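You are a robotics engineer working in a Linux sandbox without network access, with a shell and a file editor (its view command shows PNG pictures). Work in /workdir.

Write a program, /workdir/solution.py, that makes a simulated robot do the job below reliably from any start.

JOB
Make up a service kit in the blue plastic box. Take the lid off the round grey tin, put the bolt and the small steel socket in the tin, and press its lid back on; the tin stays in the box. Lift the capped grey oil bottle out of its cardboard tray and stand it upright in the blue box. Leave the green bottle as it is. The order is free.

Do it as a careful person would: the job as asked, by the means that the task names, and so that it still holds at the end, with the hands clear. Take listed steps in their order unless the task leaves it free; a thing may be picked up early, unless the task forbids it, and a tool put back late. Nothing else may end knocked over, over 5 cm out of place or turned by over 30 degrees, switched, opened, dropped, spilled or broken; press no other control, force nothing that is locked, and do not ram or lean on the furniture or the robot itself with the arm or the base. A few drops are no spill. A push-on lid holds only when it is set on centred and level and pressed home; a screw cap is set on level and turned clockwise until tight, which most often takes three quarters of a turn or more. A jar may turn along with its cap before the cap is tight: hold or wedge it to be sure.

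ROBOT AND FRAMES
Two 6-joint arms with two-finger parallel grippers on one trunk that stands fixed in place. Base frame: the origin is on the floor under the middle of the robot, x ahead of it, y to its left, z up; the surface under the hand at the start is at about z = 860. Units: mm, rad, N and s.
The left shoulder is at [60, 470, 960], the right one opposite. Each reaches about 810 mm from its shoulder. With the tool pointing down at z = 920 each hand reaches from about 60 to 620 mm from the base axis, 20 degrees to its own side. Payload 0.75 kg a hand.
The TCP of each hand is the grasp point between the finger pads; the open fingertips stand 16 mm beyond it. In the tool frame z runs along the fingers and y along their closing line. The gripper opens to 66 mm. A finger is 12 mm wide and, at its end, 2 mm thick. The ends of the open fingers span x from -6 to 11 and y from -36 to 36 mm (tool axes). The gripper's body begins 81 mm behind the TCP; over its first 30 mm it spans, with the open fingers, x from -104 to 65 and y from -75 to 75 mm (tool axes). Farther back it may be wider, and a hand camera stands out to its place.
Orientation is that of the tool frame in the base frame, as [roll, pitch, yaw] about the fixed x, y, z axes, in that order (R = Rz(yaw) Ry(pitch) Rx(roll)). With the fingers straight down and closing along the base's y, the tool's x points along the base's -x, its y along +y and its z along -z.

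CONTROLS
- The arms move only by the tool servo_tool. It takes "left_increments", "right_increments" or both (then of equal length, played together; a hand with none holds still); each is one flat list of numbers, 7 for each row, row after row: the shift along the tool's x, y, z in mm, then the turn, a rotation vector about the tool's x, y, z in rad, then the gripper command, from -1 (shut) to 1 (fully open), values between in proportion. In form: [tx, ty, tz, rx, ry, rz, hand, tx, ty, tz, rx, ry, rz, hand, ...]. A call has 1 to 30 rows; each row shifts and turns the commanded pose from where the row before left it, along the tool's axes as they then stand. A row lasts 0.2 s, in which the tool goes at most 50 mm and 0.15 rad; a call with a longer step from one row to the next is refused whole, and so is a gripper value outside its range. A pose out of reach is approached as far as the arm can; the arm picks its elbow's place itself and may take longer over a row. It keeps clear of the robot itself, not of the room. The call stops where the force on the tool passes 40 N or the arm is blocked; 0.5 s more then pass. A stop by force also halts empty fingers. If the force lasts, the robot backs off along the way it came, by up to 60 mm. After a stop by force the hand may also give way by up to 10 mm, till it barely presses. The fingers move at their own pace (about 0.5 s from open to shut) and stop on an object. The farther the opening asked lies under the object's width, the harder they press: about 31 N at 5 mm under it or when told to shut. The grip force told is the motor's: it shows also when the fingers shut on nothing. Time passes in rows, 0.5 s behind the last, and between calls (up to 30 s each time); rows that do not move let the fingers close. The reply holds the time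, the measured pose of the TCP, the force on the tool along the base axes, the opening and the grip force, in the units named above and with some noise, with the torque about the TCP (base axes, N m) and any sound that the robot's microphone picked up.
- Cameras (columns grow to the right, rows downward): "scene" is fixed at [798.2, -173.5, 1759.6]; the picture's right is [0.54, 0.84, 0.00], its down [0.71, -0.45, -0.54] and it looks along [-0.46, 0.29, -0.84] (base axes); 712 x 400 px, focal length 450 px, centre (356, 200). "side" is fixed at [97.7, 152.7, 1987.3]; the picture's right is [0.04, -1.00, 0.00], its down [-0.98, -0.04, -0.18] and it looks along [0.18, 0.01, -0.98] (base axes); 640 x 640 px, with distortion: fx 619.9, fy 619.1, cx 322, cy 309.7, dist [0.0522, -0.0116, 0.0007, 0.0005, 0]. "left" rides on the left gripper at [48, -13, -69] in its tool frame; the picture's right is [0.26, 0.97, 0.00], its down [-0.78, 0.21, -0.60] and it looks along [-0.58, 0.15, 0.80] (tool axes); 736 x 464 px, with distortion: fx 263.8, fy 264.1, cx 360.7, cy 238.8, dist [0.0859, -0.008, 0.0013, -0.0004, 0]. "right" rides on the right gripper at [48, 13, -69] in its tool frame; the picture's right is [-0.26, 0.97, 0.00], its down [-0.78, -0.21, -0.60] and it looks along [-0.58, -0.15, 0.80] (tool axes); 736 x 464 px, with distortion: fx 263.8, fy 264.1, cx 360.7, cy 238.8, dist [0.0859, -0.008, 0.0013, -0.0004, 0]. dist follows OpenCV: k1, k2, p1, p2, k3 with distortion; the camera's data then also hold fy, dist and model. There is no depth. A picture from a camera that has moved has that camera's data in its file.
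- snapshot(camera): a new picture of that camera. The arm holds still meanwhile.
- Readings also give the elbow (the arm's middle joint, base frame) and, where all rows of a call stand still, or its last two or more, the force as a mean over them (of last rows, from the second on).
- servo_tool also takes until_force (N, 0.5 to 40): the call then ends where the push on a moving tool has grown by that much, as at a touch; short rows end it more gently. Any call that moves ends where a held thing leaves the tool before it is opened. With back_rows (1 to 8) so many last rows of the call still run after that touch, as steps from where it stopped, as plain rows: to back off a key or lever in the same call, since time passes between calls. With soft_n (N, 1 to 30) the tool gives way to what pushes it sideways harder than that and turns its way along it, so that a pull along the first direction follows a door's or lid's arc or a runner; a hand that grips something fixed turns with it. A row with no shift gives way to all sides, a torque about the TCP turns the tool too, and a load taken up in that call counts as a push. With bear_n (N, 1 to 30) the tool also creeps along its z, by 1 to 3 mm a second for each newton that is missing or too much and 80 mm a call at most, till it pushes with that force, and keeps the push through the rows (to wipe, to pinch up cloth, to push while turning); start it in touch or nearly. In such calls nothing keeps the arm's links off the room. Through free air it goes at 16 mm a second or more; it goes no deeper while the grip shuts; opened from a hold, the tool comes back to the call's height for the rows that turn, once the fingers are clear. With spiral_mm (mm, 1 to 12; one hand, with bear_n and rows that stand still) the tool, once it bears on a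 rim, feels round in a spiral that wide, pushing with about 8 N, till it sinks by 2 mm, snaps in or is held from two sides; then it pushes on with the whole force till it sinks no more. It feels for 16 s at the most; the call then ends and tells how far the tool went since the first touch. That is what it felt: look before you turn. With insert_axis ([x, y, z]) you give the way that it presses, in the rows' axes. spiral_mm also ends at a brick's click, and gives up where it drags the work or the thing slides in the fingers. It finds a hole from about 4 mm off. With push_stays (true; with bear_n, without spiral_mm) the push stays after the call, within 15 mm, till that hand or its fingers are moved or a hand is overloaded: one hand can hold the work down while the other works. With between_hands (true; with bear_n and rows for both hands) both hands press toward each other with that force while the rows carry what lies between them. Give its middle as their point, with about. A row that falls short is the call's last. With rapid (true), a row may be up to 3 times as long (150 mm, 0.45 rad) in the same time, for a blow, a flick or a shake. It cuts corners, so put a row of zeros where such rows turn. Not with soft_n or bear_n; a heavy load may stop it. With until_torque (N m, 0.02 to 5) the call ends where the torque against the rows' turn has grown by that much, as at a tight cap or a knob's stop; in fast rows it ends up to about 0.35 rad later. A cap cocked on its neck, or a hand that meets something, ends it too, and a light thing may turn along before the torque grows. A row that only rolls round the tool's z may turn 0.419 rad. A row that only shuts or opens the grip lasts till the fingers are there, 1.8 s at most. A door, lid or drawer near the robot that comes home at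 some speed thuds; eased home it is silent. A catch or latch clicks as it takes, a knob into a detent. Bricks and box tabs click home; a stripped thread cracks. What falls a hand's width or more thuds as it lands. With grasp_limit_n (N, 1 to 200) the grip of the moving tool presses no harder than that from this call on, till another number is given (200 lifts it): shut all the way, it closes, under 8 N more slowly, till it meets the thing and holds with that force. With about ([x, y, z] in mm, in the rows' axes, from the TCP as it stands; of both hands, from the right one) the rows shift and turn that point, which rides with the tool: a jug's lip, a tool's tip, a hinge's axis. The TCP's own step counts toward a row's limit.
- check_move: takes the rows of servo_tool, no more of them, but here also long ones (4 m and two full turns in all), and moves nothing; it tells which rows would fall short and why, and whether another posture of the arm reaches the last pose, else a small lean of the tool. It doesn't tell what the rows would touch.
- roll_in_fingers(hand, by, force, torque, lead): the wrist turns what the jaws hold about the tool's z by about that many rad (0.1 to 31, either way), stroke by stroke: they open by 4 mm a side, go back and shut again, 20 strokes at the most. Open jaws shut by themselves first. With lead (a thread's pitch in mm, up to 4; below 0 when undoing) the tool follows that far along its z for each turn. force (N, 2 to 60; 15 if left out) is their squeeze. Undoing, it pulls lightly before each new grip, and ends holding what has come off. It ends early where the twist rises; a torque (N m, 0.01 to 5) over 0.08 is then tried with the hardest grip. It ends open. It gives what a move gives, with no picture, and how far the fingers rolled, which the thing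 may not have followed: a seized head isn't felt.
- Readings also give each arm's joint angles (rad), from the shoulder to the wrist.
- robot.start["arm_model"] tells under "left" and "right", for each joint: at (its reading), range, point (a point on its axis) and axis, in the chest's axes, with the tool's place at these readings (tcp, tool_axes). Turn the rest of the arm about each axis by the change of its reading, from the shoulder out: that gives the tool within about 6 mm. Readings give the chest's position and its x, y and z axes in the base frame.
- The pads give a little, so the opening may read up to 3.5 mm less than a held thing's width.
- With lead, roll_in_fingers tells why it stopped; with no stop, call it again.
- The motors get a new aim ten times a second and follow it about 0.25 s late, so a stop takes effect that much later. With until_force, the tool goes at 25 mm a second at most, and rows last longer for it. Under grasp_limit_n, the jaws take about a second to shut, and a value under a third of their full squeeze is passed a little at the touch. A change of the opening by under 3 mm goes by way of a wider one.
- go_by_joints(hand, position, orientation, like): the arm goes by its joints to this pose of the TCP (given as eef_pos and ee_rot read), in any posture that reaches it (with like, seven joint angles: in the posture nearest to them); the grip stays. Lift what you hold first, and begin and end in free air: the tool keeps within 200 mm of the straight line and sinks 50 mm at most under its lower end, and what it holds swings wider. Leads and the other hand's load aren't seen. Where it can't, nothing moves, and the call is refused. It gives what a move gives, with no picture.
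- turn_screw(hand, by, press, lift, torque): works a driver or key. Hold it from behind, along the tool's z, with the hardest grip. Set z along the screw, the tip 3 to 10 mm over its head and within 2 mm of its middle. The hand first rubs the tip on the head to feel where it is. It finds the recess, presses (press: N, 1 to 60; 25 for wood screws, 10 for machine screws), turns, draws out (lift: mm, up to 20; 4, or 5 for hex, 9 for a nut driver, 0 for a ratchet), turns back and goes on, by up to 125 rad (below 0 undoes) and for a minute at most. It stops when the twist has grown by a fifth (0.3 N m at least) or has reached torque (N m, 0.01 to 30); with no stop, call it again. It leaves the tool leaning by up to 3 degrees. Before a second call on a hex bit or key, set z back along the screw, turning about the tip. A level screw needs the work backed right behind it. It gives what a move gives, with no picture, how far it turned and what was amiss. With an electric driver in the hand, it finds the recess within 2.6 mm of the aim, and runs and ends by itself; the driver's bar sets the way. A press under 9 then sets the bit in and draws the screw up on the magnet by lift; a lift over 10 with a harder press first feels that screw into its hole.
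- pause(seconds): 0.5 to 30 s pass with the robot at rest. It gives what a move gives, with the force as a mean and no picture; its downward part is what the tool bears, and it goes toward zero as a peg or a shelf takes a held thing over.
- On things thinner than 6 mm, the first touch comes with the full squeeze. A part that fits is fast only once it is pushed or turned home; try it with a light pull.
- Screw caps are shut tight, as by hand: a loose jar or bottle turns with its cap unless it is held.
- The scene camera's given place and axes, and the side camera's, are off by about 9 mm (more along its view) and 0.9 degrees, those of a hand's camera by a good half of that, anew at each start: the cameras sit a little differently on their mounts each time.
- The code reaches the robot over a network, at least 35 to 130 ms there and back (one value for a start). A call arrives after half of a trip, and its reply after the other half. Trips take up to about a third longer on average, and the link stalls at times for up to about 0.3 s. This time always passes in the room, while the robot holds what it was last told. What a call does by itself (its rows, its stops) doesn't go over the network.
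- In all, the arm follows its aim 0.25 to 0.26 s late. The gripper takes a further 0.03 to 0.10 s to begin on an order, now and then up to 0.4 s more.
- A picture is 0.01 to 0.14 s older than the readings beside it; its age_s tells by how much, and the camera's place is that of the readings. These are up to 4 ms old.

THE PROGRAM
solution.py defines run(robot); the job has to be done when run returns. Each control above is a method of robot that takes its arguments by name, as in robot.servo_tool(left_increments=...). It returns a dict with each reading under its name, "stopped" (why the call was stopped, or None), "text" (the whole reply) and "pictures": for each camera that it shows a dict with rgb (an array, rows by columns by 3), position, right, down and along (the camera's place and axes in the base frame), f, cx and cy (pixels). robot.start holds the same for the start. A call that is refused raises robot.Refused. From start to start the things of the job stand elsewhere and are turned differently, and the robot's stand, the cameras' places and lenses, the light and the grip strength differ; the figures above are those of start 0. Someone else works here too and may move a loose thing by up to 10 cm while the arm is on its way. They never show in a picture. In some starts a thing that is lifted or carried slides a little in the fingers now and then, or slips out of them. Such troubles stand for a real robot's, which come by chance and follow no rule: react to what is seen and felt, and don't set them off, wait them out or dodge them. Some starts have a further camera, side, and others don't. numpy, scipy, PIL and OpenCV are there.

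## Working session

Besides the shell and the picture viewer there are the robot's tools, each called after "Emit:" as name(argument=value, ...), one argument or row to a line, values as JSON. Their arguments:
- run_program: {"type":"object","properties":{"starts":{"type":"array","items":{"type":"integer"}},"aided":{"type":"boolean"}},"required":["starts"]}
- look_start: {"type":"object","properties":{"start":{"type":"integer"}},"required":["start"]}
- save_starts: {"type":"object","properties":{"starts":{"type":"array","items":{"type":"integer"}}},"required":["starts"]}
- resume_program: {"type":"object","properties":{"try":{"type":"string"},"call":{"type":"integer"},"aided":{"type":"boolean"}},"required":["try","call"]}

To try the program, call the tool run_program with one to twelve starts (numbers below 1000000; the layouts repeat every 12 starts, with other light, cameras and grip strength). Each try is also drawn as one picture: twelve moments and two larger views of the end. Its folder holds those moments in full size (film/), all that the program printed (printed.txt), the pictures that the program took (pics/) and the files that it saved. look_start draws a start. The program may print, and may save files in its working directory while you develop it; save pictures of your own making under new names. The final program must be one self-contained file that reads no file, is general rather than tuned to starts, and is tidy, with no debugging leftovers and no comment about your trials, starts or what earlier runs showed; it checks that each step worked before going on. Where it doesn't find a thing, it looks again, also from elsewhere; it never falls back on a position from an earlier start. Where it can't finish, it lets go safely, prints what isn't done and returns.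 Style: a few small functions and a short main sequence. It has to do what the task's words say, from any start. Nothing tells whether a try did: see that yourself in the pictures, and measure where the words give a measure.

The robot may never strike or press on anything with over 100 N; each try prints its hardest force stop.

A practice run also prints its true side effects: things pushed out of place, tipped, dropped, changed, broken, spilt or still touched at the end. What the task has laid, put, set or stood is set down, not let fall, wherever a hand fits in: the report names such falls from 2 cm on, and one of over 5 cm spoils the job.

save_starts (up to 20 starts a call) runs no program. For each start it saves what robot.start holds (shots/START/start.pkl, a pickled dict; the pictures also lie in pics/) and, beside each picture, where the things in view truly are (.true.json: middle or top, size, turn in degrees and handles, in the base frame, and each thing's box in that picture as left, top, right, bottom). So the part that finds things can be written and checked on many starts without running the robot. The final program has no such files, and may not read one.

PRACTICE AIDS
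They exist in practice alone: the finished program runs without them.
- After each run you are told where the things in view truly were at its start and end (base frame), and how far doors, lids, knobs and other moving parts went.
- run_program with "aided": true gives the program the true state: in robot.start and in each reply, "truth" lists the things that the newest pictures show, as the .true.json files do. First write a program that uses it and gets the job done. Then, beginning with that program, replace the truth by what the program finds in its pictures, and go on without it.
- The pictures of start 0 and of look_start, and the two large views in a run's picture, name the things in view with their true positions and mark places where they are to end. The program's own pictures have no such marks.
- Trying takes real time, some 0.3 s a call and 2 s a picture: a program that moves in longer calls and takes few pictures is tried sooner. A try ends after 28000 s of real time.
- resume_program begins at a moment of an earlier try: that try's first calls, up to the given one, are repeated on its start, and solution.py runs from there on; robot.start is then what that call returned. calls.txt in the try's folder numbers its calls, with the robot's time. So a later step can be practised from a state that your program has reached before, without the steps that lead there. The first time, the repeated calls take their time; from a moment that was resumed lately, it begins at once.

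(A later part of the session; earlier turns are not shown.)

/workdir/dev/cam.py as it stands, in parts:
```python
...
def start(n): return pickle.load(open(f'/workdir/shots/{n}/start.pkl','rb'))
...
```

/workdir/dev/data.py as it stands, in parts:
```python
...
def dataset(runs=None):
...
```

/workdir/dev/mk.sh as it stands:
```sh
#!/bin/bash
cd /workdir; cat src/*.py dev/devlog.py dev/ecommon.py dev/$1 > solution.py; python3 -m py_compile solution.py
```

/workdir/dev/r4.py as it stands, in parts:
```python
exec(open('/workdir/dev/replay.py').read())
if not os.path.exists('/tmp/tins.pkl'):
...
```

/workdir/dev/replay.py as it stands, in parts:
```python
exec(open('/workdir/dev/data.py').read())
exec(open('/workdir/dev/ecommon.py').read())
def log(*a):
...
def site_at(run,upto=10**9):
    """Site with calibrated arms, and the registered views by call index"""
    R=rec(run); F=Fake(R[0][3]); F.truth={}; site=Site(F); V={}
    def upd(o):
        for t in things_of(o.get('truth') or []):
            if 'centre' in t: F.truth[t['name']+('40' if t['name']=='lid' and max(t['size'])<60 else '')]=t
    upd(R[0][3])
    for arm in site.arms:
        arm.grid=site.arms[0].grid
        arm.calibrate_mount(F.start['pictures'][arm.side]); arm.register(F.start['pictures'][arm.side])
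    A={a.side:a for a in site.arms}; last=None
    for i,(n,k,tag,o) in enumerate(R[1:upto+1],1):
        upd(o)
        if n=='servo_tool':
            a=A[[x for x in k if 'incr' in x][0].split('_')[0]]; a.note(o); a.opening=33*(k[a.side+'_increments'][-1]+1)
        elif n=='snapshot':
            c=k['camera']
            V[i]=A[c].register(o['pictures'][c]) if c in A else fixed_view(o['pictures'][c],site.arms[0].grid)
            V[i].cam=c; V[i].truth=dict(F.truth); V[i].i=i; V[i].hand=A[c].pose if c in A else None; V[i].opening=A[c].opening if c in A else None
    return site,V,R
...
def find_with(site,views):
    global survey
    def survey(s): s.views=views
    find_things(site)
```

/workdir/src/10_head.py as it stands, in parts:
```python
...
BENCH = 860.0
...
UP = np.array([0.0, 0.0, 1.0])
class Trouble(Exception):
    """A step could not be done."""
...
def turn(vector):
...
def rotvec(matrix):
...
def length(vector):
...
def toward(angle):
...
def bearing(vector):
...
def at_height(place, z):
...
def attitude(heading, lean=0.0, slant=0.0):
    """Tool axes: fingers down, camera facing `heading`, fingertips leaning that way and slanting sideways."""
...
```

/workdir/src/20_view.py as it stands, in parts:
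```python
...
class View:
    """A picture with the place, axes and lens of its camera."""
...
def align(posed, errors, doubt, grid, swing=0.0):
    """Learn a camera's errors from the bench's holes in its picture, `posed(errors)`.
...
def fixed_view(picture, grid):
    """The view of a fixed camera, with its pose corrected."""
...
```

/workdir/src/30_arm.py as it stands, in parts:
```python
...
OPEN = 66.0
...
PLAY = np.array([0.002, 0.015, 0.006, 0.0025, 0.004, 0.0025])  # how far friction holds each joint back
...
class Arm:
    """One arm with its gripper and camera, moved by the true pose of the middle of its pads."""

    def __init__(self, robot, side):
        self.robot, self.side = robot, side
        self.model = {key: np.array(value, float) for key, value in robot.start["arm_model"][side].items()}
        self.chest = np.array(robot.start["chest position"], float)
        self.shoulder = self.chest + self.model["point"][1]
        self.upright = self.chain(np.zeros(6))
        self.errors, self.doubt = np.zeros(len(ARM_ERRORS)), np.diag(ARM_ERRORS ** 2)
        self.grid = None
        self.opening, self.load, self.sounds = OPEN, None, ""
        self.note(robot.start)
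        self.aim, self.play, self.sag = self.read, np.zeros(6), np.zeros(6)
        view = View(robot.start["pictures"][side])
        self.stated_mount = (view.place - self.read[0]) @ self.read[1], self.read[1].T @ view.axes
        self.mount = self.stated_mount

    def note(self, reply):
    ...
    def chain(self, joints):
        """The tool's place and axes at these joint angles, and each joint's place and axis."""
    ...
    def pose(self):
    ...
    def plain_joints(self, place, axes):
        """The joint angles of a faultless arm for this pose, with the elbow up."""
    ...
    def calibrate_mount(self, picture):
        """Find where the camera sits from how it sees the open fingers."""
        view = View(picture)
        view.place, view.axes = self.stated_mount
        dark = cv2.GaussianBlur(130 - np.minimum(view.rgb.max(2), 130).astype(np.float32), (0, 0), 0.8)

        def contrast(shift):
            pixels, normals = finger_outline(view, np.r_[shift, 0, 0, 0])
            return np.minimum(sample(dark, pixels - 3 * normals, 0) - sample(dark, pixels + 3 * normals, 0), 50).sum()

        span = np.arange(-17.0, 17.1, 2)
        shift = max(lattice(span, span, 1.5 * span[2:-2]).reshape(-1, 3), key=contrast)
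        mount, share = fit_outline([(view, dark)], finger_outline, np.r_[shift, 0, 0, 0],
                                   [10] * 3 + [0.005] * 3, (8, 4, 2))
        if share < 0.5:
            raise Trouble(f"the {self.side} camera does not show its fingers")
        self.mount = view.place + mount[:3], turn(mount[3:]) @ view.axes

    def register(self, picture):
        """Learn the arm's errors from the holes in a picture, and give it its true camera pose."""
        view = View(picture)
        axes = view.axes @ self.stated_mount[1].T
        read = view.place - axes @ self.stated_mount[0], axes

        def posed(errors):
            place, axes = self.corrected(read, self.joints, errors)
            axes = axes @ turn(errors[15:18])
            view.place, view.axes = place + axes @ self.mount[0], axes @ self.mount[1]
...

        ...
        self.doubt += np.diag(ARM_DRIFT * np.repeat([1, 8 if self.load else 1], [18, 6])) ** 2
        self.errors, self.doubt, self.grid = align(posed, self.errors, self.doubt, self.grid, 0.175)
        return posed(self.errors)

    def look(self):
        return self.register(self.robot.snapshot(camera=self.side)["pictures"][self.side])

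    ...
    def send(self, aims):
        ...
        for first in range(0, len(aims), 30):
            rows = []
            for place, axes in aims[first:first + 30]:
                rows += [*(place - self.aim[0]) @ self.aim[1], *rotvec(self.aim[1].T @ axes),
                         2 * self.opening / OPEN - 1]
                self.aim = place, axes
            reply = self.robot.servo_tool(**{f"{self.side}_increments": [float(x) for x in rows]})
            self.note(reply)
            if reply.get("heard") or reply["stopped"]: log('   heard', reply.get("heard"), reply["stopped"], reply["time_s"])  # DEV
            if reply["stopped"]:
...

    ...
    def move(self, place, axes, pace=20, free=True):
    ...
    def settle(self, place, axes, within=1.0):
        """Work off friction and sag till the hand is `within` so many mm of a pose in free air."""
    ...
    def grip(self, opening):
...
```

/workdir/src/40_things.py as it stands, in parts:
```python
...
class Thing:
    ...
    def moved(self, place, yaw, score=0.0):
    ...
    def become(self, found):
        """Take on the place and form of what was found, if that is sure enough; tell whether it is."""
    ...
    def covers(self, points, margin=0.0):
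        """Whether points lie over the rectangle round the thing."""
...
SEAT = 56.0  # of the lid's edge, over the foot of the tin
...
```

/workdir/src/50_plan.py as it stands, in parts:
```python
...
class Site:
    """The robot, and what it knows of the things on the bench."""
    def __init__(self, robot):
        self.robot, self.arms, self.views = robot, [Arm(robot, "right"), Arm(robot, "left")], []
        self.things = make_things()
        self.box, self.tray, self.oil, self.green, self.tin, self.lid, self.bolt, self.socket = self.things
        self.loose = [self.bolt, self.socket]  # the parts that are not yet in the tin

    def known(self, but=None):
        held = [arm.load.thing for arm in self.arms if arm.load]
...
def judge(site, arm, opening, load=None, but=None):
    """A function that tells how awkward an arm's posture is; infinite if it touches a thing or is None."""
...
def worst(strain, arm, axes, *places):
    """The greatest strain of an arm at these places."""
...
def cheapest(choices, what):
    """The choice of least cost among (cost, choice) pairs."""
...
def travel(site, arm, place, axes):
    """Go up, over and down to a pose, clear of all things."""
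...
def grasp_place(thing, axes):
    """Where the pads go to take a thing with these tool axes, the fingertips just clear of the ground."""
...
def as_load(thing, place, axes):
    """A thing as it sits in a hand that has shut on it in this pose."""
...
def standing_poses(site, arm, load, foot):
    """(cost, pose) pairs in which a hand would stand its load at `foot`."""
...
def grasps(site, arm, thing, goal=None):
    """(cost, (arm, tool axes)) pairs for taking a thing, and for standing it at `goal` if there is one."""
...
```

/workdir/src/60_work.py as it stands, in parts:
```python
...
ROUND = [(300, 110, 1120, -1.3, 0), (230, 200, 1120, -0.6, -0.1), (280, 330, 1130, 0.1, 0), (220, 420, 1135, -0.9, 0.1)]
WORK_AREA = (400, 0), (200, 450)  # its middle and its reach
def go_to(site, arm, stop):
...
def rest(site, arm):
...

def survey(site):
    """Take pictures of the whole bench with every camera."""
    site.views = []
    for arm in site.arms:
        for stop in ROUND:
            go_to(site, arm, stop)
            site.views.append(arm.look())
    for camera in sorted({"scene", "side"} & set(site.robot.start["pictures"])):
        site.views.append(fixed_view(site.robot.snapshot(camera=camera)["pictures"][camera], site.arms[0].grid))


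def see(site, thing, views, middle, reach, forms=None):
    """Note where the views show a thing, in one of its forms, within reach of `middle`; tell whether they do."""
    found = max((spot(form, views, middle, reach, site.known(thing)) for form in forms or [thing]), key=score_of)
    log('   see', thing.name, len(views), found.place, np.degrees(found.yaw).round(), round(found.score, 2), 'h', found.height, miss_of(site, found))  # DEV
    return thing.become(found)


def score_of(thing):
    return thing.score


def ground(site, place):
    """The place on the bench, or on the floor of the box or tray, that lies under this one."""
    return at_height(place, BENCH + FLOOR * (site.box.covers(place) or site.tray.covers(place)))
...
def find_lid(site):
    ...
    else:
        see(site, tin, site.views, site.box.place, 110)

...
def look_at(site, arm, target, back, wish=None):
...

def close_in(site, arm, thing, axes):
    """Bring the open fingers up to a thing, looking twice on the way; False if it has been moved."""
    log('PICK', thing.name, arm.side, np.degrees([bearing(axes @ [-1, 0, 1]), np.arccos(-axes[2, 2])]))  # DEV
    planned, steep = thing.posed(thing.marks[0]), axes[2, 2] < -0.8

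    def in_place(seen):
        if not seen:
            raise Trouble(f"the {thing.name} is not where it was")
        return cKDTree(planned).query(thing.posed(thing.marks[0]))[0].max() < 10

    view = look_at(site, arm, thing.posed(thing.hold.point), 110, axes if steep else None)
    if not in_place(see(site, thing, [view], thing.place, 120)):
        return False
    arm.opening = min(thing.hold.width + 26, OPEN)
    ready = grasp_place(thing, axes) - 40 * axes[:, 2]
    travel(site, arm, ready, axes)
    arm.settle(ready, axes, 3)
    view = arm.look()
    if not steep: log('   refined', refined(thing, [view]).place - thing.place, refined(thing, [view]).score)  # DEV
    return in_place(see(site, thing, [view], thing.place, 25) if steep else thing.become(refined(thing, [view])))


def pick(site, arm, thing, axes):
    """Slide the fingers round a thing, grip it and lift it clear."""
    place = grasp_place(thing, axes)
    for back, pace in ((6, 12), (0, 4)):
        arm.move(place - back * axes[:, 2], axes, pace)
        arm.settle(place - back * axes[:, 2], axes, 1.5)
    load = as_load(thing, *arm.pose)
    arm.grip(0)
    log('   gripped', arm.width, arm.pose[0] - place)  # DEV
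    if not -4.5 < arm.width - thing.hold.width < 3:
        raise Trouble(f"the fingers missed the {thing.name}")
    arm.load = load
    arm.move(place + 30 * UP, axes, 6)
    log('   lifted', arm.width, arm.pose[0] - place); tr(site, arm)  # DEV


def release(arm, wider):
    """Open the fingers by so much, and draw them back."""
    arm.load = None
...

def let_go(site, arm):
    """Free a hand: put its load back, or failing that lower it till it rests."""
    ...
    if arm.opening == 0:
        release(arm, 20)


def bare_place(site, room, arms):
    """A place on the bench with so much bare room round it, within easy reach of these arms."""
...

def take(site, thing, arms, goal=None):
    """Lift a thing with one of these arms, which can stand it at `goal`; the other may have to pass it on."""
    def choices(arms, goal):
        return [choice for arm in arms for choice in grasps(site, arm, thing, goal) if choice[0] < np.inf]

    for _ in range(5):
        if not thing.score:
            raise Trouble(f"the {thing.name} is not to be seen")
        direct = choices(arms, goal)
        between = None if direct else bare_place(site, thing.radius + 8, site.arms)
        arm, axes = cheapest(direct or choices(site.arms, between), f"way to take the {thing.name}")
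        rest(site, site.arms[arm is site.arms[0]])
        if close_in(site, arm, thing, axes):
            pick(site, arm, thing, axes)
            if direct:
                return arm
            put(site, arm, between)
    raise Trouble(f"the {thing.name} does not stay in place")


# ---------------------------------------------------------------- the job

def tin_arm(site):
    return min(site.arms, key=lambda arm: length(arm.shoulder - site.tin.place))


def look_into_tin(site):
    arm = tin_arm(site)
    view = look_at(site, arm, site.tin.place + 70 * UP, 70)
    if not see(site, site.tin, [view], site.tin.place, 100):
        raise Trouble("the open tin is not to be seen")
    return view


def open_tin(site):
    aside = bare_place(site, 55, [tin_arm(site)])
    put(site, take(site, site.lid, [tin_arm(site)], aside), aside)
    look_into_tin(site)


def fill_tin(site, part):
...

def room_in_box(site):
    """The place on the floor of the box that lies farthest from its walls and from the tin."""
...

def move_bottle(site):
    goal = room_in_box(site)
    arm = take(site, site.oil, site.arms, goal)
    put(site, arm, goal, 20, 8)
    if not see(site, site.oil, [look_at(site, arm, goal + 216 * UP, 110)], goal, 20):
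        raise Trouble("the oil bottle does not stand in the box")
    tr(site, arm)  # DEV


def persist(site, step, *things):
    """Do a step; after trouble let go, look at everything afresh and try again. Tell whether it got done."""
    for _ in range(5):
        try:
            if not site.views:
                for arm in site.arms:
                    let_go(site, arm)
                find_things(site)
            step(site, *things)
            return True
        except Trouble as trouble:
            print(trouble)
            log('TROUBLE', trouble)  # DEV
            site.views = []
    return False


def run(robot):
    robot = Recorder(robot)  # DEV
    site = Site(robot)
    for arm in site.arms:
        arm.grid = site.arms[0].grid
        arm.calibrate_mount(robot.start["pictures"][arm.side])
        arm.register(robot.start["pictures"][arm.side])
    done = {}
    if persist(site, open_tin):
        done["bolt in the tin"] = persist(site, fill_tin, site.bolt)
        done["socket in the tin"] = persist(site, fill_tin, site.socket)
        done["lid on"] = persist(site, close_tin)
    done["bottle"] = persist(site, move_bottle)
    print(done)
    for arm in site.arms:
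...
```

```bash
cd /workdir && python3 - <<'EOF'
def sub(f,a,b):
    s=open(f).read(); assert s.count(a)==1,(f,a,s.count(a)); open(f,'w').write(s.replace(a,b))
A='src/30_arm.py'
sub(A,'''    def __init__(self, robot, side):
        self.robot, self.side = robot, side
''','''    def __init__(self, site, side):
        robot, self.site, self.side = site.robot, site, side
''')
sub(A,'        self.grid = None\n','')
sub(A,'        self.mount = self.stated_mount\n','        self.mount = None\n')
sub(A,'''        view = View(picture)
        axes = view.axes @ self.stated_mount[1].T
''','''        if self.mount is None:
            self.calibrate_mount(picture)
        view = View(picture)
        axes = view.axes @ self.stated_mount[1].T
''')
sub(A,'self.errors, self.doubt, self.grid = align(posed, self.errors, self.doubt, self.grid, 0.175)','self.errors, self.doubt, self.site.grid = align(posed, self.errors, self.doubt, self.site.grid, 0.175)')
sub(A,'self.register(self.robot.snapshot(','self.register(self.site.robot.snapshot(')
sub(A,'''            rows = []
            for place, axes in aims[first:first + 30]:
                rows += [*(place - self.aim[0]) @ self.aim[1], *rotvec(self.aim[1].T @ axes),
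                         2 * self.opening / OPEN - 1]
                self.aim = place, axes
            reply = self.robot.servo_tool(**{f"{self.side}_increments": [float(x) for x in rows]})
            self.note(reply)
''','''            batch = aims[first:first + 30]
            rows = [[*(place - before[0]) @ before[1], *rotvec(before[1].T @ axes), 2 * self.opening / OPEN - 1]
                    for before, (place, axes) in zip([self.aim, *batch], batch)]
            reply = self.site.robot.servo_tool(**{f"{self.side}_increments": np.ravel(rows).tolist()})
            self.aim = batch[-1]
            self.note(reply)
''')
sub('src/50_plan.py','''        self.robot, self.arms, self.views = robot, [Arm(robot, "right"), Arm(robot, "left")], []
''','''        self.robot, self.grid, self.views, self.troubles = robot, None, [], 0
        self.arms = [Arm(self, "right"), Arm(self, "left")]
''')
sub('src/50_plan.py','''# the parts that are not yet in the tin
''','''# the parts that are not yet in the tin
        self.covered = 0  # the area of its floor that the others cover
''')
W='src/60_work.py'
s=open(W).read()
def swap(s,first,after,new):
    a=s.index(first); b=s.index(after) if after else len(s)
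    return s[:a]+new+s[b:]
s=swap(s,'def survey(','def see(','''def survey(site):
    """Take pictures of the whole bench with every camera, from other places after each trouble."""
    views, aside = [], np.r_[25 * toward(2.4 * site.troubles), 0.2 * np.sin(site.troubles), 0] * (site.troubles > 0)
    for arm in site.arms:
        arm.opening = OPEN
        for stop in ROUND:
            go_to(site, arm, stop + aside)
            views.append(arm.look())
        if not arm.errors.any():
            raise Trouble(f"the {arm.side} camera does not show the holes in the bench")
    for camera in sorted({"scene", "side"} & set(site.robot.start["pictures"])):
        views.append(fixed_view(site.robot.snapshot(camera=camera)["pictures"][camera], site.grid))
    return views


''')
s=s.replace('''    return thing.become(found)


def score_of''','''    return thing.become(found)


def need(site, thing, views, middle, reach):
    if not see(site, thing, views, middle, reach):
        raise Trouble(f"the {thing.name} is not to be seen")


def score_of''')
s=s.replace("        see(site, tin, site.views, site.box.place, 110)","        need(site, tin, site.views, site.box.place, 110)")
s=s.replace('''    survey(site)
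    see(site, site.box, site.views, *WORK_AREA)
    see(site, site.tray, site.views, (430, 200), (130, 400))
''','''    site.views = survey(site)
    need(site, site.box, site.views, *WORK_AREA)
    need(site, site.tray, site.views, (430, 200), (130, 400))
''')
s=swap(s,'def close_in(','def let_go(','''def close_in(site, arm, thing, axes):
    """Bring the open fingers up to a thing, looking twice on the way that it is still there."""
    log('PICK', thing.name, arm.side, np.degrees([bearing(axes @ [-1, 0, 1]), np.arccos(-axes[2, 2]), axes[2, 1]]))  # DEV
    planned, steep = cKDTree(thing.posed(thing.marks[0])), axes[2, 2] < -0.75

    def confirm(seen):
        if not seen or planned.query(thing.posed(thing.marks[0]))[0].max() > 10:
            raise Trouble(f"the {thing.name} is not where it was")

    view = look_at(site, arm, thing.posed(thing.hold.point), 110, axes if steep else None)
    confirm(see(site, thing, [view], thing.place, 25))
    arm.opening = min(thing.hold.width + 26, OPEN)
    ready = grasp_place(thing, axes) - 40 * axes[:, 2]
    travel(site, arm, ready, axes)
    arm.settle(ready, axes, 3)
    view = arm.look()
    if not steep: log('   refined', refined(thing, [view]).place - thing.place, refined(thing, [view]).score)  # DEV
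    confirm(see(site, thing, [view], thing.place, 25) if steep else thing.become(refined(thing, [view])))


def pick(site, choices, thing):
    """Grip a thing in the best of these ways and lift it clear. Gives the arm that holds it."""
    arm, axes = cheapest(choices, f"way to take the {thing.name}")
    rest(site, site.arms[arm is site.arms[0]])
    close_in(site, arm, thing, axes)
    place = grasp_place(thing, axes)
    for back, pace in ((6, 12), (0, 4)):
        arm.move(place - back * axes[:, 2], axes, pace)
        arm.settle(place - back * axes[:, 2], axes, 1.5)
    load = as_load(thing, *arm.pose)
    arm.grip(0)
    log('   gripped', arm.width, arm.pose[0] - place)  # DEV
    if not -6 < arm.width - thing.hold.width < 4:
        raise Trouble(f"the fingers missed the {thing.name}")
    arm.load = load
    arm.move(place + 30 * UP, axes, 6)
    log('   lifted', arm.width, arm.pose[0] - place); tr(site, arm)  # DEV
    return arm


def release(arm):
    """Open the fingers a little, and draw them back."""
    arm.load = None
    arm.grip(min(arm.width + 12, OPEN))
    place, axes = arm.pose
    arm.move(place - 45 * axes[:, 2], axes, 10)


def put(site, arm, foot, over=15, push=5):
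    """Stand the load at `foot`, coming from so many mm over it and pushing so many on."""
    thing = arm.load.thing
    place, axes = cheapest(standing_poses(site, arm, arm.load, foot), f"way to set the {thing.name} down")
    log('PUT', thing.name, foot, place)  # DEV
    travel(site, arm, place + (over + 12) * UP, axes)
    arm.look()
    arm.move(place + over * UP, axes, 6)
    arm.settle(at_height(place, arm.pose[0][2]), axes)
    tr(site, arm)  # DEV
    arm.move(place - push * UP, axes, 4, free=False)
    log('   down', arm.pose[0] - place, np.degrees(rotvec(arm.pose[1] @ axes.T)), arm.force, arm.width); tr(site, arm)  # DEV
    arm.move(arm.pose[0] - 2 * UP, arm.pose[1], free=False)
    thing.place, thing.yaw = foot, thing.yaw + rotvec(axes @ arm.load.axes.T)[2]
    release(arm)
    tr(site, arm)  # DEV


''')
s=s.replace("        release(arm, 20)\n","        release(arm)\n")
s=swap(s,'def take(','def room_in_box(','''def take(site, thing, arms, goal=None):
    """Lift a thing with one of these arms, which can stand it at `goal`; the other may have to pass it on."""
    def choices(arms, goal):
        return [choice for arm in arms for choice in grasps(site, arm, thing, goal) if choice[0] < np.inf]

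    if not thing.score:
        raise Trouble(f"the {thing.name} is not to be seen")
    direct = choices(arms, goal)
    if not direct:
        between = bare_place(site, thing.radius + 8, site.arms)
        put(site, pick(site, choices(site.arms, between), thing), between)
    return pick(site, direct or choices(arms, goal), thing)


# ---------------------------------------------------------------- the job

def tin_arm(site):
    return min(site.arms, key=lambda arm: length(arm.shoulder - site.tin.place))


def look_into_tin(site):
    """Note where the open tin is, and tell how much of its floor is covered."""
    view = look_at(site, tin_arm(site), site.tin.place + 70 * UP, 70)
    need(site, site.tin, [view], site.tin.place, 25)
    log('   covered', covered_area(site.tin, view))  # DEV
    return covered_area(site.tin, view)


def open_tin(site):
    """Lay the lid on the bench, unless it lies there already."""
    if site.lid.place[2] > BENCH + 8 or site.box.covers(site.lid.place):
        aside = bare_place(site, 55, [tin_arm(site)])
        put(site, take(site, site.lid, [tin_arm(site)], aside), aside)
    site.covered = look_into_tin(site)


def lower_into_tin(site, arm):
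    strain, outward = judge(site, arm, arm.width), bearing(site.tin.place - arm.shoulder)
    rim = site.tin.place + 70 * UP
    axes = cheapest([(worst(strain, arm, axes, rim + 30 * UP, rim + 60 * UP) + 2 * lean, axes)
                     for lean in np.arange(0, 0.5, 0.05) for axes in [attitude(outward, lean)]], "way into the tin")
    travel(site, arm, rim - 55 * axes[:, 2], axes)
    view = arm.look()
    see(site, copy.copy(site.tin), [view], site.tin.place, 25) if 0 else log('   hover tin', (lambda f: (f.place - site.tin.place, f.score))(spot(site.tin, [view], site.tin.place, 25, site.known(site.tin))))  # DEV
    arm.settle(rim - 55 * axes[:, 2], axes, 1.5)
    arm.move(rim + 28 * axes[:, 2], axes, 8, free=False)
    log('   in tin', arm.pose[0] - rim - 28 * axes[:, 2], arm.width); tr(site, arm)  # DEV
    release(arm)


def fill_tin(site, part):
    """Put a part in the open tin, unless it is in it already."""
    covered = look_into_tin(site)
    if covered < site.covered + 200:
        lower_into_tin(site, take(site, part, [tin_arm(site)]))
        part.score = 0
        covered = look_into_tin(site)
    tr(site, tin_arm(site))  # DEV
    if covered < site.covered + 200:
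        raise Trouble(f"the {part.name} is not to be seen in the tin")
    site.covered, part.score = covered, 0
    site.loose.remove(part)


def close_tin(site):
    """Press the lid on, and make sure by ear and eye that it is home."""
    open_tin(site)
    seat = site.tin.place + SEAT * UP
    arm = take(site, site.lid, [tin_arm(site)], seat)
    arm.sounds = ""
    put(site, arm, seat, 22, 18)
    outward = bearing(seat - arm.shoulder)
    views = [look_at(site, arm, seat + 40 * UP, 70, attitude(outward + swing, 0.2)) for swing in (-1, 1)]
    found = refined(site.lid, views)
    log('   seated', found.place - seat, found.score, arm.sounds); tr(site, arm)  # DEV
    if arm.sounds.rfind("snap") <= arm.sounds.rfind("pop") or found.score < 0.5 or abs(found.place[2] - seat[2]) > 3:
        raise Trouble("the lid is not home")
    site.lid.place, site.tin.place = found.place, at_height(found.place, site.tin.place[2])


''')
s=swap(s,'def move_bottle(',None,'''def move_bottle(site):
    goal = room_in_box(site)
    arm = take(site, site.oil, site.arms, goal)
    put(site, arm, goal, 20, 11)
    need(site, site.oil, [look_at(site, arm, goal + 216 * UP, 110)], goal, 20)
    tr(site, arm)  # DEV


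def persist(site, step, *things):
    """Do a step; after trouble let go, look at everything afresh and try again. Tell whether it got done."""
    for _ in range(6):
        try:
            if not site.views:
                for arm in site.arms:
                    let_go(site, arm)
                find_things(site)
            step(site, *things)
            return True
        except (Trouble, site.robot.Refused) as trouble:
            print(f"Trouble: {trouble}.")
            log('TROUBLE', trouble); tr(site, None)  # DEV
            site.views, site.troubles = [], site.troubles + 1
    return False


def run(robot):
    robot = Recorder(robot)  # DEV
    site = Site(robot)
    for arm in site.arms:
        with contextlib.suppress(Trouble):
            arm.register(robot.start["pictures"][arm.side])
    opened = persist(site, open_tin)
    done = {"the bolt in the tin": opened and persist(site, fill_tin, site.bolt),
            "the socket in the tin": opened and persist(site, fill_tin, site.socket),
            "the lid pressed back on": opened and persist(site, close_tin),
            "the oil bottle standing in the box": persist(site, move_bottle)}
    for arm in site.arms:
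        with contextlib.suppress(Trouble, robot.Refused):
            let_go(site, arm)
            rest(site, arm)
    missing = [step for step in done if not done[step]]
    print(f"Not done: {', '.join(missing)}." if missing else "The kit is made up.")
    tr(site, None)  # DEV
''')
open(W,'w').write(s)
sub('dev/ecommon.py','site.arms[0].grid','site.grid')
s=open('dev/replay.py').read()
s=s.replace('''        arm.grid=site.arms[0].grid
        arm.calibrate_mount(F.start['pictures'][arm.side]); arm.register''','''        arm.register''').replace('site.arms[0].grid','site.grid').replace("def survey(s): s.views=views","def survey(s): return views")
open('dev/replay.py','w').write(s)
EOF
cat > dev/dry.py <<'EOF'
exec(open('/workdir/dev/data.py').read())
import time,traceback,types
VERB='-v' in sys.argv
def log(*a):
    if VERB and 'settle' not in str(a[0]) or str(a[0])[:4] in ('PICK','TROU'): print(' ',*a)
def tr(*a): pass
def miss_of(*a): return ''
NAMES={'box':'parts box','tray':'spare cardboard tray','oil bottle':'slideway oil bottle','green bottle':'coolant bottle','tin':'bolt tin','lid':'lid','bolt':'bolt','socket':'socket'}
class Dry:
    Refused=ZeroDivisionError
    def __init__(s,start):
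        s.start=start; s.a={k:Arm(types.SimpleNamespace(robot=s),k) for k in ('left','right')}; s.n=0; s.rows=0; s.cov=0
    def servo_tool(s,**k):
        (key,rows),=k.items(); side=key.split('_')[0]; a=s.a[side]; p,A=a.read; rows=np.reshape(rows,(-1,7)); s.n+=1; s.rows+=len(rows)
        assert length(rows[:,:3]).max()<50 and length(rows[:,3:6]).max()<0.15,(length(rows[:,:3]).max(),length(rows[:,3:6]).max())
        for r in rows: p=p+A@r[:3]; A=A@turn(r[3:6])
        a.read=p,A; q=a.plain_joints(p,A); q=a.plain_joints(2*p-a.chain(q)[0],A)
        w=max(33*(rows[-1,6]+1),s.width)
        return {side+'_eef_pos':p,side+'_ee_rot':Rotation.from_matrix(A).as_euler('xyz'),side+'_wrist_force':np.zeros(3),side+'_width':w,side+'_joint angles':np.insert(q,2,0),'stopped':None,'heard':'snap' if 0 else None}
Recorder=lambda r:r; PLAY=PLAY*0.02
Arm.register=lambda *a:None
Arm.look=lambda *a:None
def see(site,thing,views,mid,reach):
    if thing.hold: site.robot.width=thing.hold.width-1
    return True
def refined(t,v):
    for a in SITE.arms: a.sounds='snap'
    return t.moved(t.place,t.yaw,1)
def spot(t,*a): return t
_lower=lower_into_tin
def lower_into_tin(site,arm): _lower(site,arm); site.robot.cov+=800
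def covered_area(*a): return R.cov
def find_things(site):
    global SITE; SITE=site
    if site.troubles: raise KeyError
    for arm in site.arms:
        for stop in ROUND: go_to(site,arm,stop)
    site.views=[v for k,v in V.items() if k[1:] in('s1','s2','s3','park') or k=='scene']
    for t in site.things:
        tt=T[NAMES[t.name]]; t.place=at_height(tt['centre'],t.place[2]); t.yaw=np.radians(tt['yaw']+90*(t.name=='tray')); t.score=1
    HOOK(site)
HOOK=lambda site:None
if __name__=='__main__':
  for r,V,T,g in dataset([a for a in sys.argv[1:] if a[0]!='-']):
    print('==',r,int(r)%12); t=time.time()
    S=pickle.load(open(f'/workdir/shots/{int(r)%12}/start.pkl','rb')); R=Dry(S); R.width=0
    try: run(R)
    except KeyError: pass
    except Exception: traceback.print_exc()
    print('  ',R.n,'calls',R.rows,'rows %.0fs'%(time.time()-t))
EOF
python3 dev/dry.py 2>&1 | tr '\n' ' ' | sed 's/==/\n==/g; s/PICK//g; s/  */ /g' | cut -c1-330
```

```text
== 12 0 lid right [41.1 5.7 0. ] bolt right [-31. 0. 0.] socket right [71.8 34.4 0. ] lid right [29.3 5.7 0. ] oil bottle left [-32.1 57.3 0. ] The kit is made up. 107 calls 1499 rows 15s 
== 13 1 lid right [41.1 5.7 0. ] bolt right [136.7 30.7 -11.4] socket right [56.2 36. 11.4] lid right [29.2 5.7 0. ] oil bottle left [-34.2 57.3 0. ] The kit is made up. 109 calls 1548 rows 12s 
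== 14 2 lid right [36.6 0. 0. ] bolt right [136. 0. 0.] socket right [51.9 22.9 0. ] lid right [18.4 0. 0. ] oil bottle left [-30.2 63. 0. ] The kit is made up. 106 calls 1489 rows 15s 
== 15 3 lid right [36.6 0. 0. ] bolt right [81. 5.7 0. ] socket right [73.2 34.4 0. ] lid right [18.4 0. 0. ] oil bottle left [-35.1 63. 0. ] The kit is made up. 107 calls 1475 rows 14s 
== 16 4 lid right [41.1 5.7 0. ] bolt right [98. 11.5 0. ] socket right [73.2 34.4 0. ] lid right [24.8 5.7 0. ] oil bottle left [-37.6 57.3 0. ] The kit is made up. 105 calls 1469 rows 14s 
== 17 5 lid right [37.1 0. 0. ] bolt right [138.2 12.8 -5.7] socket right [44.9 36. 11.4] lid right [26.5 0. 0. ] oil bottle left [-34.1 63. 0. ] The kit is made up. 108 calls 1501 rows 17s 
== 6 6 lid right [39.7 0. 0. ] bolt right [60. 0. 0.] socket right [32.1 17.2 0. ] lid right [29.3 0. 0. ] oil bottle left [-28.8 57.3 0. ] The kit is made up. 103 calls 1423 rows 16s 
== 19 7 lid right [46.9 22.9 0. ] bolt right [101. 17.2 0. ] socket right [70.7 34.4 0. ] lid right [23.4 22.9 0. ] oil bottle left [-29.5 91.7 0. ] The kit is made up. 112 calls 1602 rows 19s 
== 20 8 lid right [41.1 5.7 0. ] bolt right [101. 0. 0.] socket right [71.8 34.4 0. ] lid right [24.8 5.7 0. ] oil bottle left [-28.6 57.3 0. ] The kit is made up. 109 calls 1549 rows 16s 
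== 9 9 lid right [41.1 5.7 0. ] bolt right [59. 0. 0.] socket right [44.1 0. 0. ] lid right [29.3 5.7 0. ] oil bottle left [-29.8 51.6 0. ] The kit is made up. 103 calls 1409 rows 18s 
== 10 10 lid right [37.7 11.5 0. ] bolt right [-38. 0. 0.] socket right [3.1 5.7 0. ] lid right [18.5 11.5 0. ] oil bottle left [-32.1 63. 0. ] The kit is made up. 107 calls 1511 rows 18s 
== 23 11 lid right [41.1 5.7 0. ] bolt right [ 92.8 11.5 -11.4] socket right [66.5 5.7 0. ] lid right [24.8 5.7 0. ] oil bottle left [-34.9 57.3 0. ] The kit is made up. 105 calls 1483 rows 16s 
```

```bash
cd /workdir && bash dev/mk.sh none.py
```

```text
(no output)
```

Emit:
run_program(
  starts=[5,7,1,19,23,10],
  aided=true,
)

```text
start 5: the program ran to its end; ended at 722 s after 288 calls; force stops 0; side effects: none; picture: runs/015_start5/film.png
truly, at the start (base frame, mm): bolt tin middle [446.0, -178.0, 899.0], turned -88.0 degrees; bolt middle [237.0, 56.0, 869.0], turned -38.0 degrees; socket middle [406.0, 128.0, 874.0], turned 146.0 degrees; slideway oil bottle middle [400.0, 240.0, 974.0], turned -42.0 degrees; box top [444.0, -118.0, 864.0], turned -88.0 degrees; coolant bottle middle [392.0, 549.0, 974.0], turned -113.0 degrees; lid middle [400.0, 240.0, 1078.0], turned -42.0 degrees; lid middle [446.0, -178.0, 942.0], turned -88.0 degrees; parts box middle [444.0, -118.0, 897.0], turned -88.0 degrees; spare cardboard tray middle [430.0, 390.0, 886.0], turned 0.0 degrees; inspection card middle [595.0, -140.0, 860.0], turned -86.0 degrees; tarnished aluminium block middle [330.0, -450.0, 870.0], turned -90.0 degrees
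truly, at the end (base frame, mm): bolt tin middle [449.0, -179.0, 899.0], turned -87.0 degrees; bolt middle [465.0, -188.0, 873.0], turned 53.0 degrees; socket middle [453.0, -174.0, 882.0], turned 99.0 degrees; slideway oil bottle middle [433.0, -60.0, 975.0], turned -64.0 degrees; box top [445.0, -118.0, 864.0], turned -88.0 degrees; coolant bottle middle [392.0, 549.0, 974.0], turned -113.0 degrees; lid middle [392.0, 549.0, 1078.0], turned -113.0 degrees; tarnished aluminium block middle [330.0, -450.0, 870.0], turned -90.0 degrees; spare cardboard tray middle [430.0, 390.0, 886.0], turned 0.0 degrees; aluminium block middle [450.0, -450.0, 870.0], turned -90.0 degrees; lid middle [449.0, -179.0, 942.0], turned -84.0 degrees; lid middle [433.0, -60.0, 1079.0], turned -64.0 degrees; aluminium block middle [597.0, 385.0, 908.0], turned -90.0 degrees; aluminium block middle [597.0, 486.0, 908.0], turned -90.0 degrees
truly, parts that move: degreaser bottle trigger turns from 0 (shut) to 20 (open) degrees: -0 at the start, -0 to -0 on the way, -0 at the end; bench scale tare button slides from 0 (shut) to 2 (open) mm: -0 at the start, -0 to -0 on the way, -0 at the end
Trouble: there is no free way for the right hand.
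The kit is made up.

start 7: the program ran to its end; ended at 869 s after 312 calls; force stops 2, the hardest at 40 N; side effects: oil bottle tipped; picture: runs/015_start7/film.png
truly, at the start (base frame, mm): bolt tin middle [459.0, -44.0, 899.0], turned 101.0 degrees; bolt middle [279.0, 56.0, 869.0], turned 101.0 degrees; socket middle [275.0, 145.0, 874.0], turned -90.0 degrees; slideway oil bottle middle [463.0, 242.0, 974.0], turned -44.0 degrees; box top [470.0, -103.0, 864.0], turned 101.0 degrees; coolant bottle middle [505.0, 410.0, 974.0], turned 163.0 degrees; lid middle [463.0, 242.0, 1078.0], turned -44.0 degrees; lid middle [459.0, -44.0, 942.0], turned 101.0 degrees; parts box middle [470.0, -103.0, 897.0], turned 101.0 degrees; lid middle [505.0, 410.0, 1078.0], turned 163.0 degrees; spare cardboard tray middle [480.0, 390.0, 886.0], turned 0.0 degrees
truly, at the end (base frame, mm): bolt tin middle [457.0, -31.0, 899.0], turned 100.0 degrees; slideway oil bottle middle [542.0, -180.0, 972.0], turned -67.0 degrees; box top [471.0, -104.0, 864.0], turned 101.0 degrees; coolant bottle middle [505.0, 410.0, 974.0], turned 163.0 degrees; lid middle [505.0, 410.0, 1078.0], turned 163.0 degrees; tarnished aluminium block middle [380.0, -450.0, 870.0], turned -90.0 degrees; spare cardboard tray middle [480.0, 390.0, 886.0], turned 0.0 degrees; aluminium block middle [500.0, -450.0, 870.0], turned -90.0 degrees; lid middle [586.0, -254.0, 1031.0], turned -67.0 degrees
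truly, parts that move: degreaser bottle trigger turns from 0 (shut) to 20 (open) degrees: -0 at the start, -0 to -0 on the way, -0 at the end; bench scale tare button slides from 0 (shut) to 2 (open) mm: -0 at the start, -0 to -0 on the way, -0 at the end
Trouble: the left arm stopped in row 13 (left hand): the force on the tool passed its limit at 40 N (the readings are from after the stop); the commanded pose is now the measured one.
Trouble: the oil bottle is not to be seen.
Trouble: the oil bottle is not to be seen.
Trouble: the oil bottle is not to be seen.
Trouble: the oil bottle is not to be seen.
Trouble: the oil bottle is not to be seen.
Not done: the oil bottle standing in the box.

start 1: the program ran to its end; ended at 1554 s after 530 calls; force stops 0; side effects: none; picture: runs/015_start1/film.png
truly, at the start (base frame, mm): bolt tin middle [450.0, -130.0, 899.0], turned -90.0 degrees; bolt middle [238.0, 106.0, 869.0], turned -40.0 degrees; socket middle [284.0, 189.0, 874.0], turned 162.0 degrees; slideway oil bottle middle [469.0, 192.0, 974.0], turned 109.0 degrees; box top [450.0, -70.0, 864.0], turned -90.0 degrees; coolant bottle middle [473.0, 486.0, 974.0], turned -110.0 degrees; lid middle [469.0, 192.0, 1078.0], turned 109.0 degrees; lid middle [450.0, -130.0, 942.0], turned -90.0 degrees; parts box middle [450.0, -70.0, 897.0], turned -90.0 degrees; spare cardboard tray middle [430.0, 340.0, 886.0], turned 0.0 degrees; lid middle [473.0, 486.0, 1078.0], turned -110.0 degrees; inspection card middle [595.0, -190.0, 860.0], turned -86.0 degrees
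truly, at the end (base frame, mm): bolt tin middle [453.0, -126.0, 899.0], turned -92.0 degrees; bolt middle [238.0, 106.0, 869.0], turned -40.0 degrees; slideway oil bottle middle [446.0, -13.0, 975.0], turned 93.0 degrees; box top [450.0, -70.0, 864.0], turned -90.0 degrees; coolant bottle middle [473.0, 486.0, 974.0], turned -110.0 degrees; lid middle [473.0, 486.0, 1078.0], turned -110.0 degrees; tarnished aluminium block middle [330.0, -500.0, 870.0], turned -90.0 degrees; spare cardboard tray middle [430.0, 340.0, 886.0], turned 0.0 degrees; aluminium block middle [450.0, -500.0, 870.0], turned -90.0 degrees; lid middle [453.0, -126.0, 942.0], turned -94.0 degrees
truly, parts that move: degreaser bottle trigger turns from 0 (shut) to 20 (open) degrees: -0 at the start, -0 to -0 on the way, -0 at the end; bench scale tare button slides from 0 (shut) to 2 (open) mm: -0 at the start, -0 to -0 on the way, -0 at the end
Trouble: the bolt is not where it was.
Trouble: the bolt is not where it was.
Trouble: the bolt is not where it was.
Trouble: the bolt is not where it was.
Trouble: the bolt is not where it was.
Trouble: the bolt is not where it was.
Trouble: the socket is not where it was.
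Trouble: the lid is not home.
Not done: the bolt in the tin.

start 19: the program ran to its end; ended at 1763 s after 553 calls; force stops 0; side effects: tin tipped; bolt on the floor; socket on the floor; tin was pushed out of place; tin was dropped, not set down; picture: runs/015_start19/film.png
truly, at the start (base frame, mm): bolt tin middle [459.0, -44.0, 899.0], turned 101.0 degrees; bolt middle [279.0, 56.0, 869.0], turned 101.0 degrees; socket middle [275.0, 145.0, 874.0], turned -90.0 degrees; slideway oil bottle middle [463.0, 242.0, 974.0], turned -44.0 degrees; box top [470.0, -103.0, 864.0], turned 101.0 degrees; coolant bottle middle [505.0, 410.0, 974.0], turned 163.0 degrees; lid middle [463.0, 242.0, 1078.0], turned -44.0 degrees; lid middle [459.0, -44.0, 942.0], turned 101.0 degrees; parts box middle [470.0, -103.0, 897.0], turned 101.0 degrees; lid middle [505.0, 410.0, 1078.0], turned 163.0 degrees; spare cardboard tray middle [480.0, 390.0, 886.0], turned 0.0 degrees
truly, at the end (base frame, mm): bolt middle [219.0, -137.0, 6.0], turned 107.0 degrees; socket middle [235.0, -98.0, 8.0], turned 7.0 degrees; slideway oil bottle middle [463.0, 242.0, 974.0], turned -44.0 degrees; box top [470.0, -103.0, 864.0], turned 101.0 degrees; coolant bottle middle [505.0, 410.0, 974.0], turned 163.0 degrees; lid middle [505.0, 410.0, 1078.0], turned 163.0 degrees; lid middle [355.0, -334.0, 882.0], turned 80.0 degrees; lid middle [463.0, 242.0, 1078.0], turned -44.0 degrees; tarnished aluminium block middle [380.0, -450.0, 870.0], turned -90.0 degrees; spare cardboard tray middle [480.0, 390.0, 886.0], turned 0.0 degrees; aluminium block middle [500.0, -450.0, 870.0], turned -90.0 degrees
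truly, parts that move: degreaser bottle trigger turns from 0 (shut) to 20 (open) degrees: -0 at the start, -0 to -0 on the way, -0 at the end; bench scale tare button slides from 0 (shut) to 2 (open) mm: -0 at the start, -0 to -0 on the way, -0 at the end
Trouble: the socket is not where it was.
Trouble: the tin is not to be seen.
Trouble: the tin is not to be seen.
Trouble: the tin is not to be seen.
Trouble: the tin is not to be seen.
Trouble: the tin is not to be seen.
Trouble: the tin is not to be seen.
Trouble: the tin is not to be seen.
Trouble: the tin is not to be seen.
Trouble: the tin is not to be seen.
Trouble: the tin is not to be seen.
Trouble: the tin is not to be seen.
Trouble: the tin is not to be seen.
Trouble: the tin is not to be seen.
Trouble: the tin is not to be seen.
Trouble: the tin is not to be seen.
Trouble: the tin is not to be seen.
Trouble: the tin is not to be seen.
Not done: the socket in the tin, the lid pressed back on, the oil bottle standing in the box.

start 23: the program ran to its end; ended at 453 s after 207 calls; force stops 0; side effects: none; picture: runs/015_start23/film.png
truly, at the start (base frame, mm): bolt tin middle [450.0, -130.0, 899.0], turned -90.0 degrees; bolt middle [307.0, -130.0, 869.0], turned 104.0 degrees; socket middle [275.0, 25.0, 874.0], turned -179.0 degrees; slideway oil bottle middle [477.0, 179.0, 974.0], turned 101.0 degrees; box top [450.0, -70.0, 864.0], turned -90.0 degrees; coolant bottle middle [457.0, 364.0, 974.0], turned 169.0 degrees; lid middle [477.0, 179.0, 1078.0], turned 101.0 degrees; lid middle [450.0, -130.0, 942.0], turned -90.0 degrees; parts box middle [450.0, -70.0, 897.0], turned -90.0 degrees; lid middle [457.0, 364.0, 1078.0], turned 169.0 degrees; spare cardboard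 tray middle [430.0, 340.0, 886.0], turned 0.0 degrees; inspection card middle [595.0, -190.0, 860.0], turned -86.0 degrees; tarnished aluminium block middle [330.0, -500.0, 870.0], turned -90.0 degrees; sanding block middle [640.0, -50.0, 875.0], turned -5.0 degrees; aluminium block middle [450.0, -500.0, 870.0], turned -90.0 degrees
truly, at the end (base frame, mm): bolt tin middle [457.0, -130.0, 899.0], turned -90.0 degrees; bolt middle [452.0, -121.0, 877.0], turned 49.0 degrees; socket middle [464.0, -136.0, 882.0], turned 163.0 degrees; slideway oil bottle middle [451.0, -10.0, 975.0], turned 87.0 degrees; box top [454.0, -71.0, 864.0], turned -89.0 degrees; coolant bottle middle [457.0, 364.0, 974.0], turned 169.0 degrees; lid middle [457.0, 364.0, 1078.0], turned 169.0 degrees; tarnished aluminium block middle [330.0, -500.0, 870.0], turned -90.0 degrees; spare cardboard tray middle [430.0, 340.0, 886.0], turned 0.0 degrees; aluminium block middle [450.0, -500.0, 870.0], turned -90.0 degrees; lid middle [457.0, -130.0, 942.0], turned -90.0 degrees; aluminium block middle [597.0, 435.0, 908.0], turned -90.0 degrees
truly, parts that move: degreaser bottle trigger turns from 0 (shut) to 20 (open) degrees: -0 at the start, -0 to -0 on the way, -0 at the end; bench scale tare button slides from 0 (shut) to 2 (open) mm: -0 at the start, -0 to -0 on the way, -0 at the end
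The kit is made up.

start 10: the program ran to its end; ended at 581 s after 249 calls; force stops 0; side effects: none; picture: runs/015_start10/film.png
truly, at the start (base frame, mm): bolt tin middle [500.0, -130.0, 899.0], turned -90.0 degrees; bolt middle [323.0, -111.0, 869.0], turned 142.0 degrees; socket middle [356.0, -52.0, 874.0], turned 153.0 degrees; slideway oil bottle middle [500.0, 194.0, 974.0], turned -97.0 degrees; box top [500.0, -70.0, 864.0], turned -90.0 degrees; coolant bottle middle [461.0, 379.0, 974.0], turned 52.0 degrees; lid middle [500.0, 194.0, 1078.0], turned -97.0 degrees; lid middle [500.0, -130.0, 942.0], turned -90.0 degrees; parts box middle [500.0, -70.0, 897.0], turned -90.0 degrees; lid middle [461.0, 379.0, 1078.0], turned 52.0 degrees; tarnished aluminium block middle [380.0, -500.0, 870.0], turned -90.0 degrees; inspection card middle [645.0, -190.0, 860.0], turned -86.0 degrees; spare cardboard tray middle [480.0, 340.0, 886.0], turned 0.0 degrees
truly, at the end (base frame, mm): bolt tin middle [504.0, -125.0, 899.0], turned -90.0 degrees; bolt middle [506.0, -122.0, 877.0], turned -142.0 degrees; socket middle [492.0, -106.0, 876.0], turned -140.0 degrees; slideway oil bottle middle [499.0, -8.0, 975.0], turned -112.0 degrees; box top [500.0, -70.0, 864.0], turned -90.0 degrees; coolant bottle middle [461.0, 379.0, 974.0], turned 52.0 degrees; lid middle [461.0, 379.0, 1078.0], turned 52.0 degrees; tarnished aluminium block middle [380.0, -500.0, 870.0], turned -90.0 degrees; spare cardboard tray middle [480.0, 340.0, 886.0], turned 0.0 degrees; aluminium block middle [500.0, -500.0, 870.0], turned -90.0 degrees
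truly, parts that move: degreaser bottle trigger turns from 0 (shut) to 20 (open) degrees: -0 at the start, -0 to -0 on the way, -0 at the end; bench scale tare button slides from 0 (shut) to 2 (open) mm: -0 at the start, -0 to -0 on the way, -0 at the end
Trouble: the bolt is not where it was.
The kit is made up.
```

```bash
cd /workdir; cat > dev/lg.sh <<'EOF'
#!/bin/bash
grep -v "settle\|chose\|see box\|see tray\|   cap \|   lid \[" /workdir/runs/$1/dev.txt | sed 's/green bottle \[[^]]*\] t[0-9]* y[-0-9.]*//; s/np.float64//g; s/array//g; s/  */ /g' | cut -c1-${2:-230}
EOF
chmod +x dev/lg.sh; dev/lg.sh 015_start19 | sed -n '12,48p'
```

```text
 down [ 1.5 -0.4 -0.2] [ 0.2 -0.7 -0.5] [ 1.4 -2.1 16. ] 19.6
 TRUTH hand [ 358.8 -331.7 904.4] lid [ 360.2 -330.8 882. ] t0 y80.0
 TRUTH hand [ 340.5 -340.6 944.2] lid [ 360.2 -332.8 882. ] t0 y80.0
 see tin 1 [464.9 -41.9 864. ] 0.0 0.82 h 70 err [0.7 1.8]
 covered 0
 see tin 1 [464.9 -41.9 864. ] 0.0 0.81 h 70 err [0.7 1.8]
 covered 0
PICK bolt right [98.8 12.8 -5.7]
 see bolt 1 [284. 58. 860.] 103.0 0.6 h 7.5 err [-0.2 0.8]
 see bolt 1 [282. 57. 860.] 105.0 0.54 h 7.5 err [-2.2 -0.2]
 gripped 8.4 [-1.1 0.4 -0.2]
 lifted 8.4 [-2.1 -0.4 19.4]
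 TRUTH hand [280.2 51.3 898. ] bolt [282.2 56.2 888. ] t1 y101.0
 hover tin (([-1.1, 0. , 0. ]), (0.5818025069183496))
 in tin [ 1.6 -0.3 8. ] 8.4
 TRUTH hand [473.1 -35.2 915.7] tin [471.2 -37.8 899. ] t0 y100.0 bolt [478.2 -31.8 906. ] t11 y45.0
 see tin 1 [470.6 -36.8 864. ] 0.0 0.8 h 70 err [-0.6 1. ]
 covered 592
 TRUTH hand [ 444.3 -64.3 1004.7] bolt [471.2 -20.8 874. ] t119 y21.0
 see tin 1 [471.8 -37.3 864. ] 0.0 0.8 h 70 err [0.6 0.4]
 covered 590
PICK socket right [70.3 34.4 0. ]
 see socket 1 [281. 147. 860.] 0.0 0.74 h 28 err [0.8 0.8]
 see socket 1 [256.5 122. 860. ] 0.0 0.14 h 28 err [-33.7 37.8]
TROUBLE the socket is not where it was
 TRUTH hand None socket [290.2 84.2 874. ] t0 y-88.0
 see tin 10 [470.8 -36.8 864. ] 0.0 0.56 h 70 err [-0.4 1. ]
 see socket 10 [290. 84. 860.] 0.0 0.57 h 28 err [-0.2 -0.2]
 see tin 1 [471.4 -36.8 864. ] 0.0 0.78 h 70 err [0.2 1. ]
 covered 555
PICK socket right [67.5 22.9 0. ]
 see socket 1 [288.5 81. 860. ] 0.0 0.76 h 28 err [-1.7 -3.2]
 see socket 1 [288.5 81.5 860. ] 0.0 0.77 h 28 err [-1.7 -2.7]
 gripped 18.4 [-0.5 -0.3 0.5]
 lifted 17.8 [-1.1 -0.2 16.8]
 TRUTH hand [285.9 77.7 906. ] socket [289.2 84.2 883. ] t1 y-95.0
 hover tin (([-0.6, 0. , 0. ]), (0.4880516012936754))
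```

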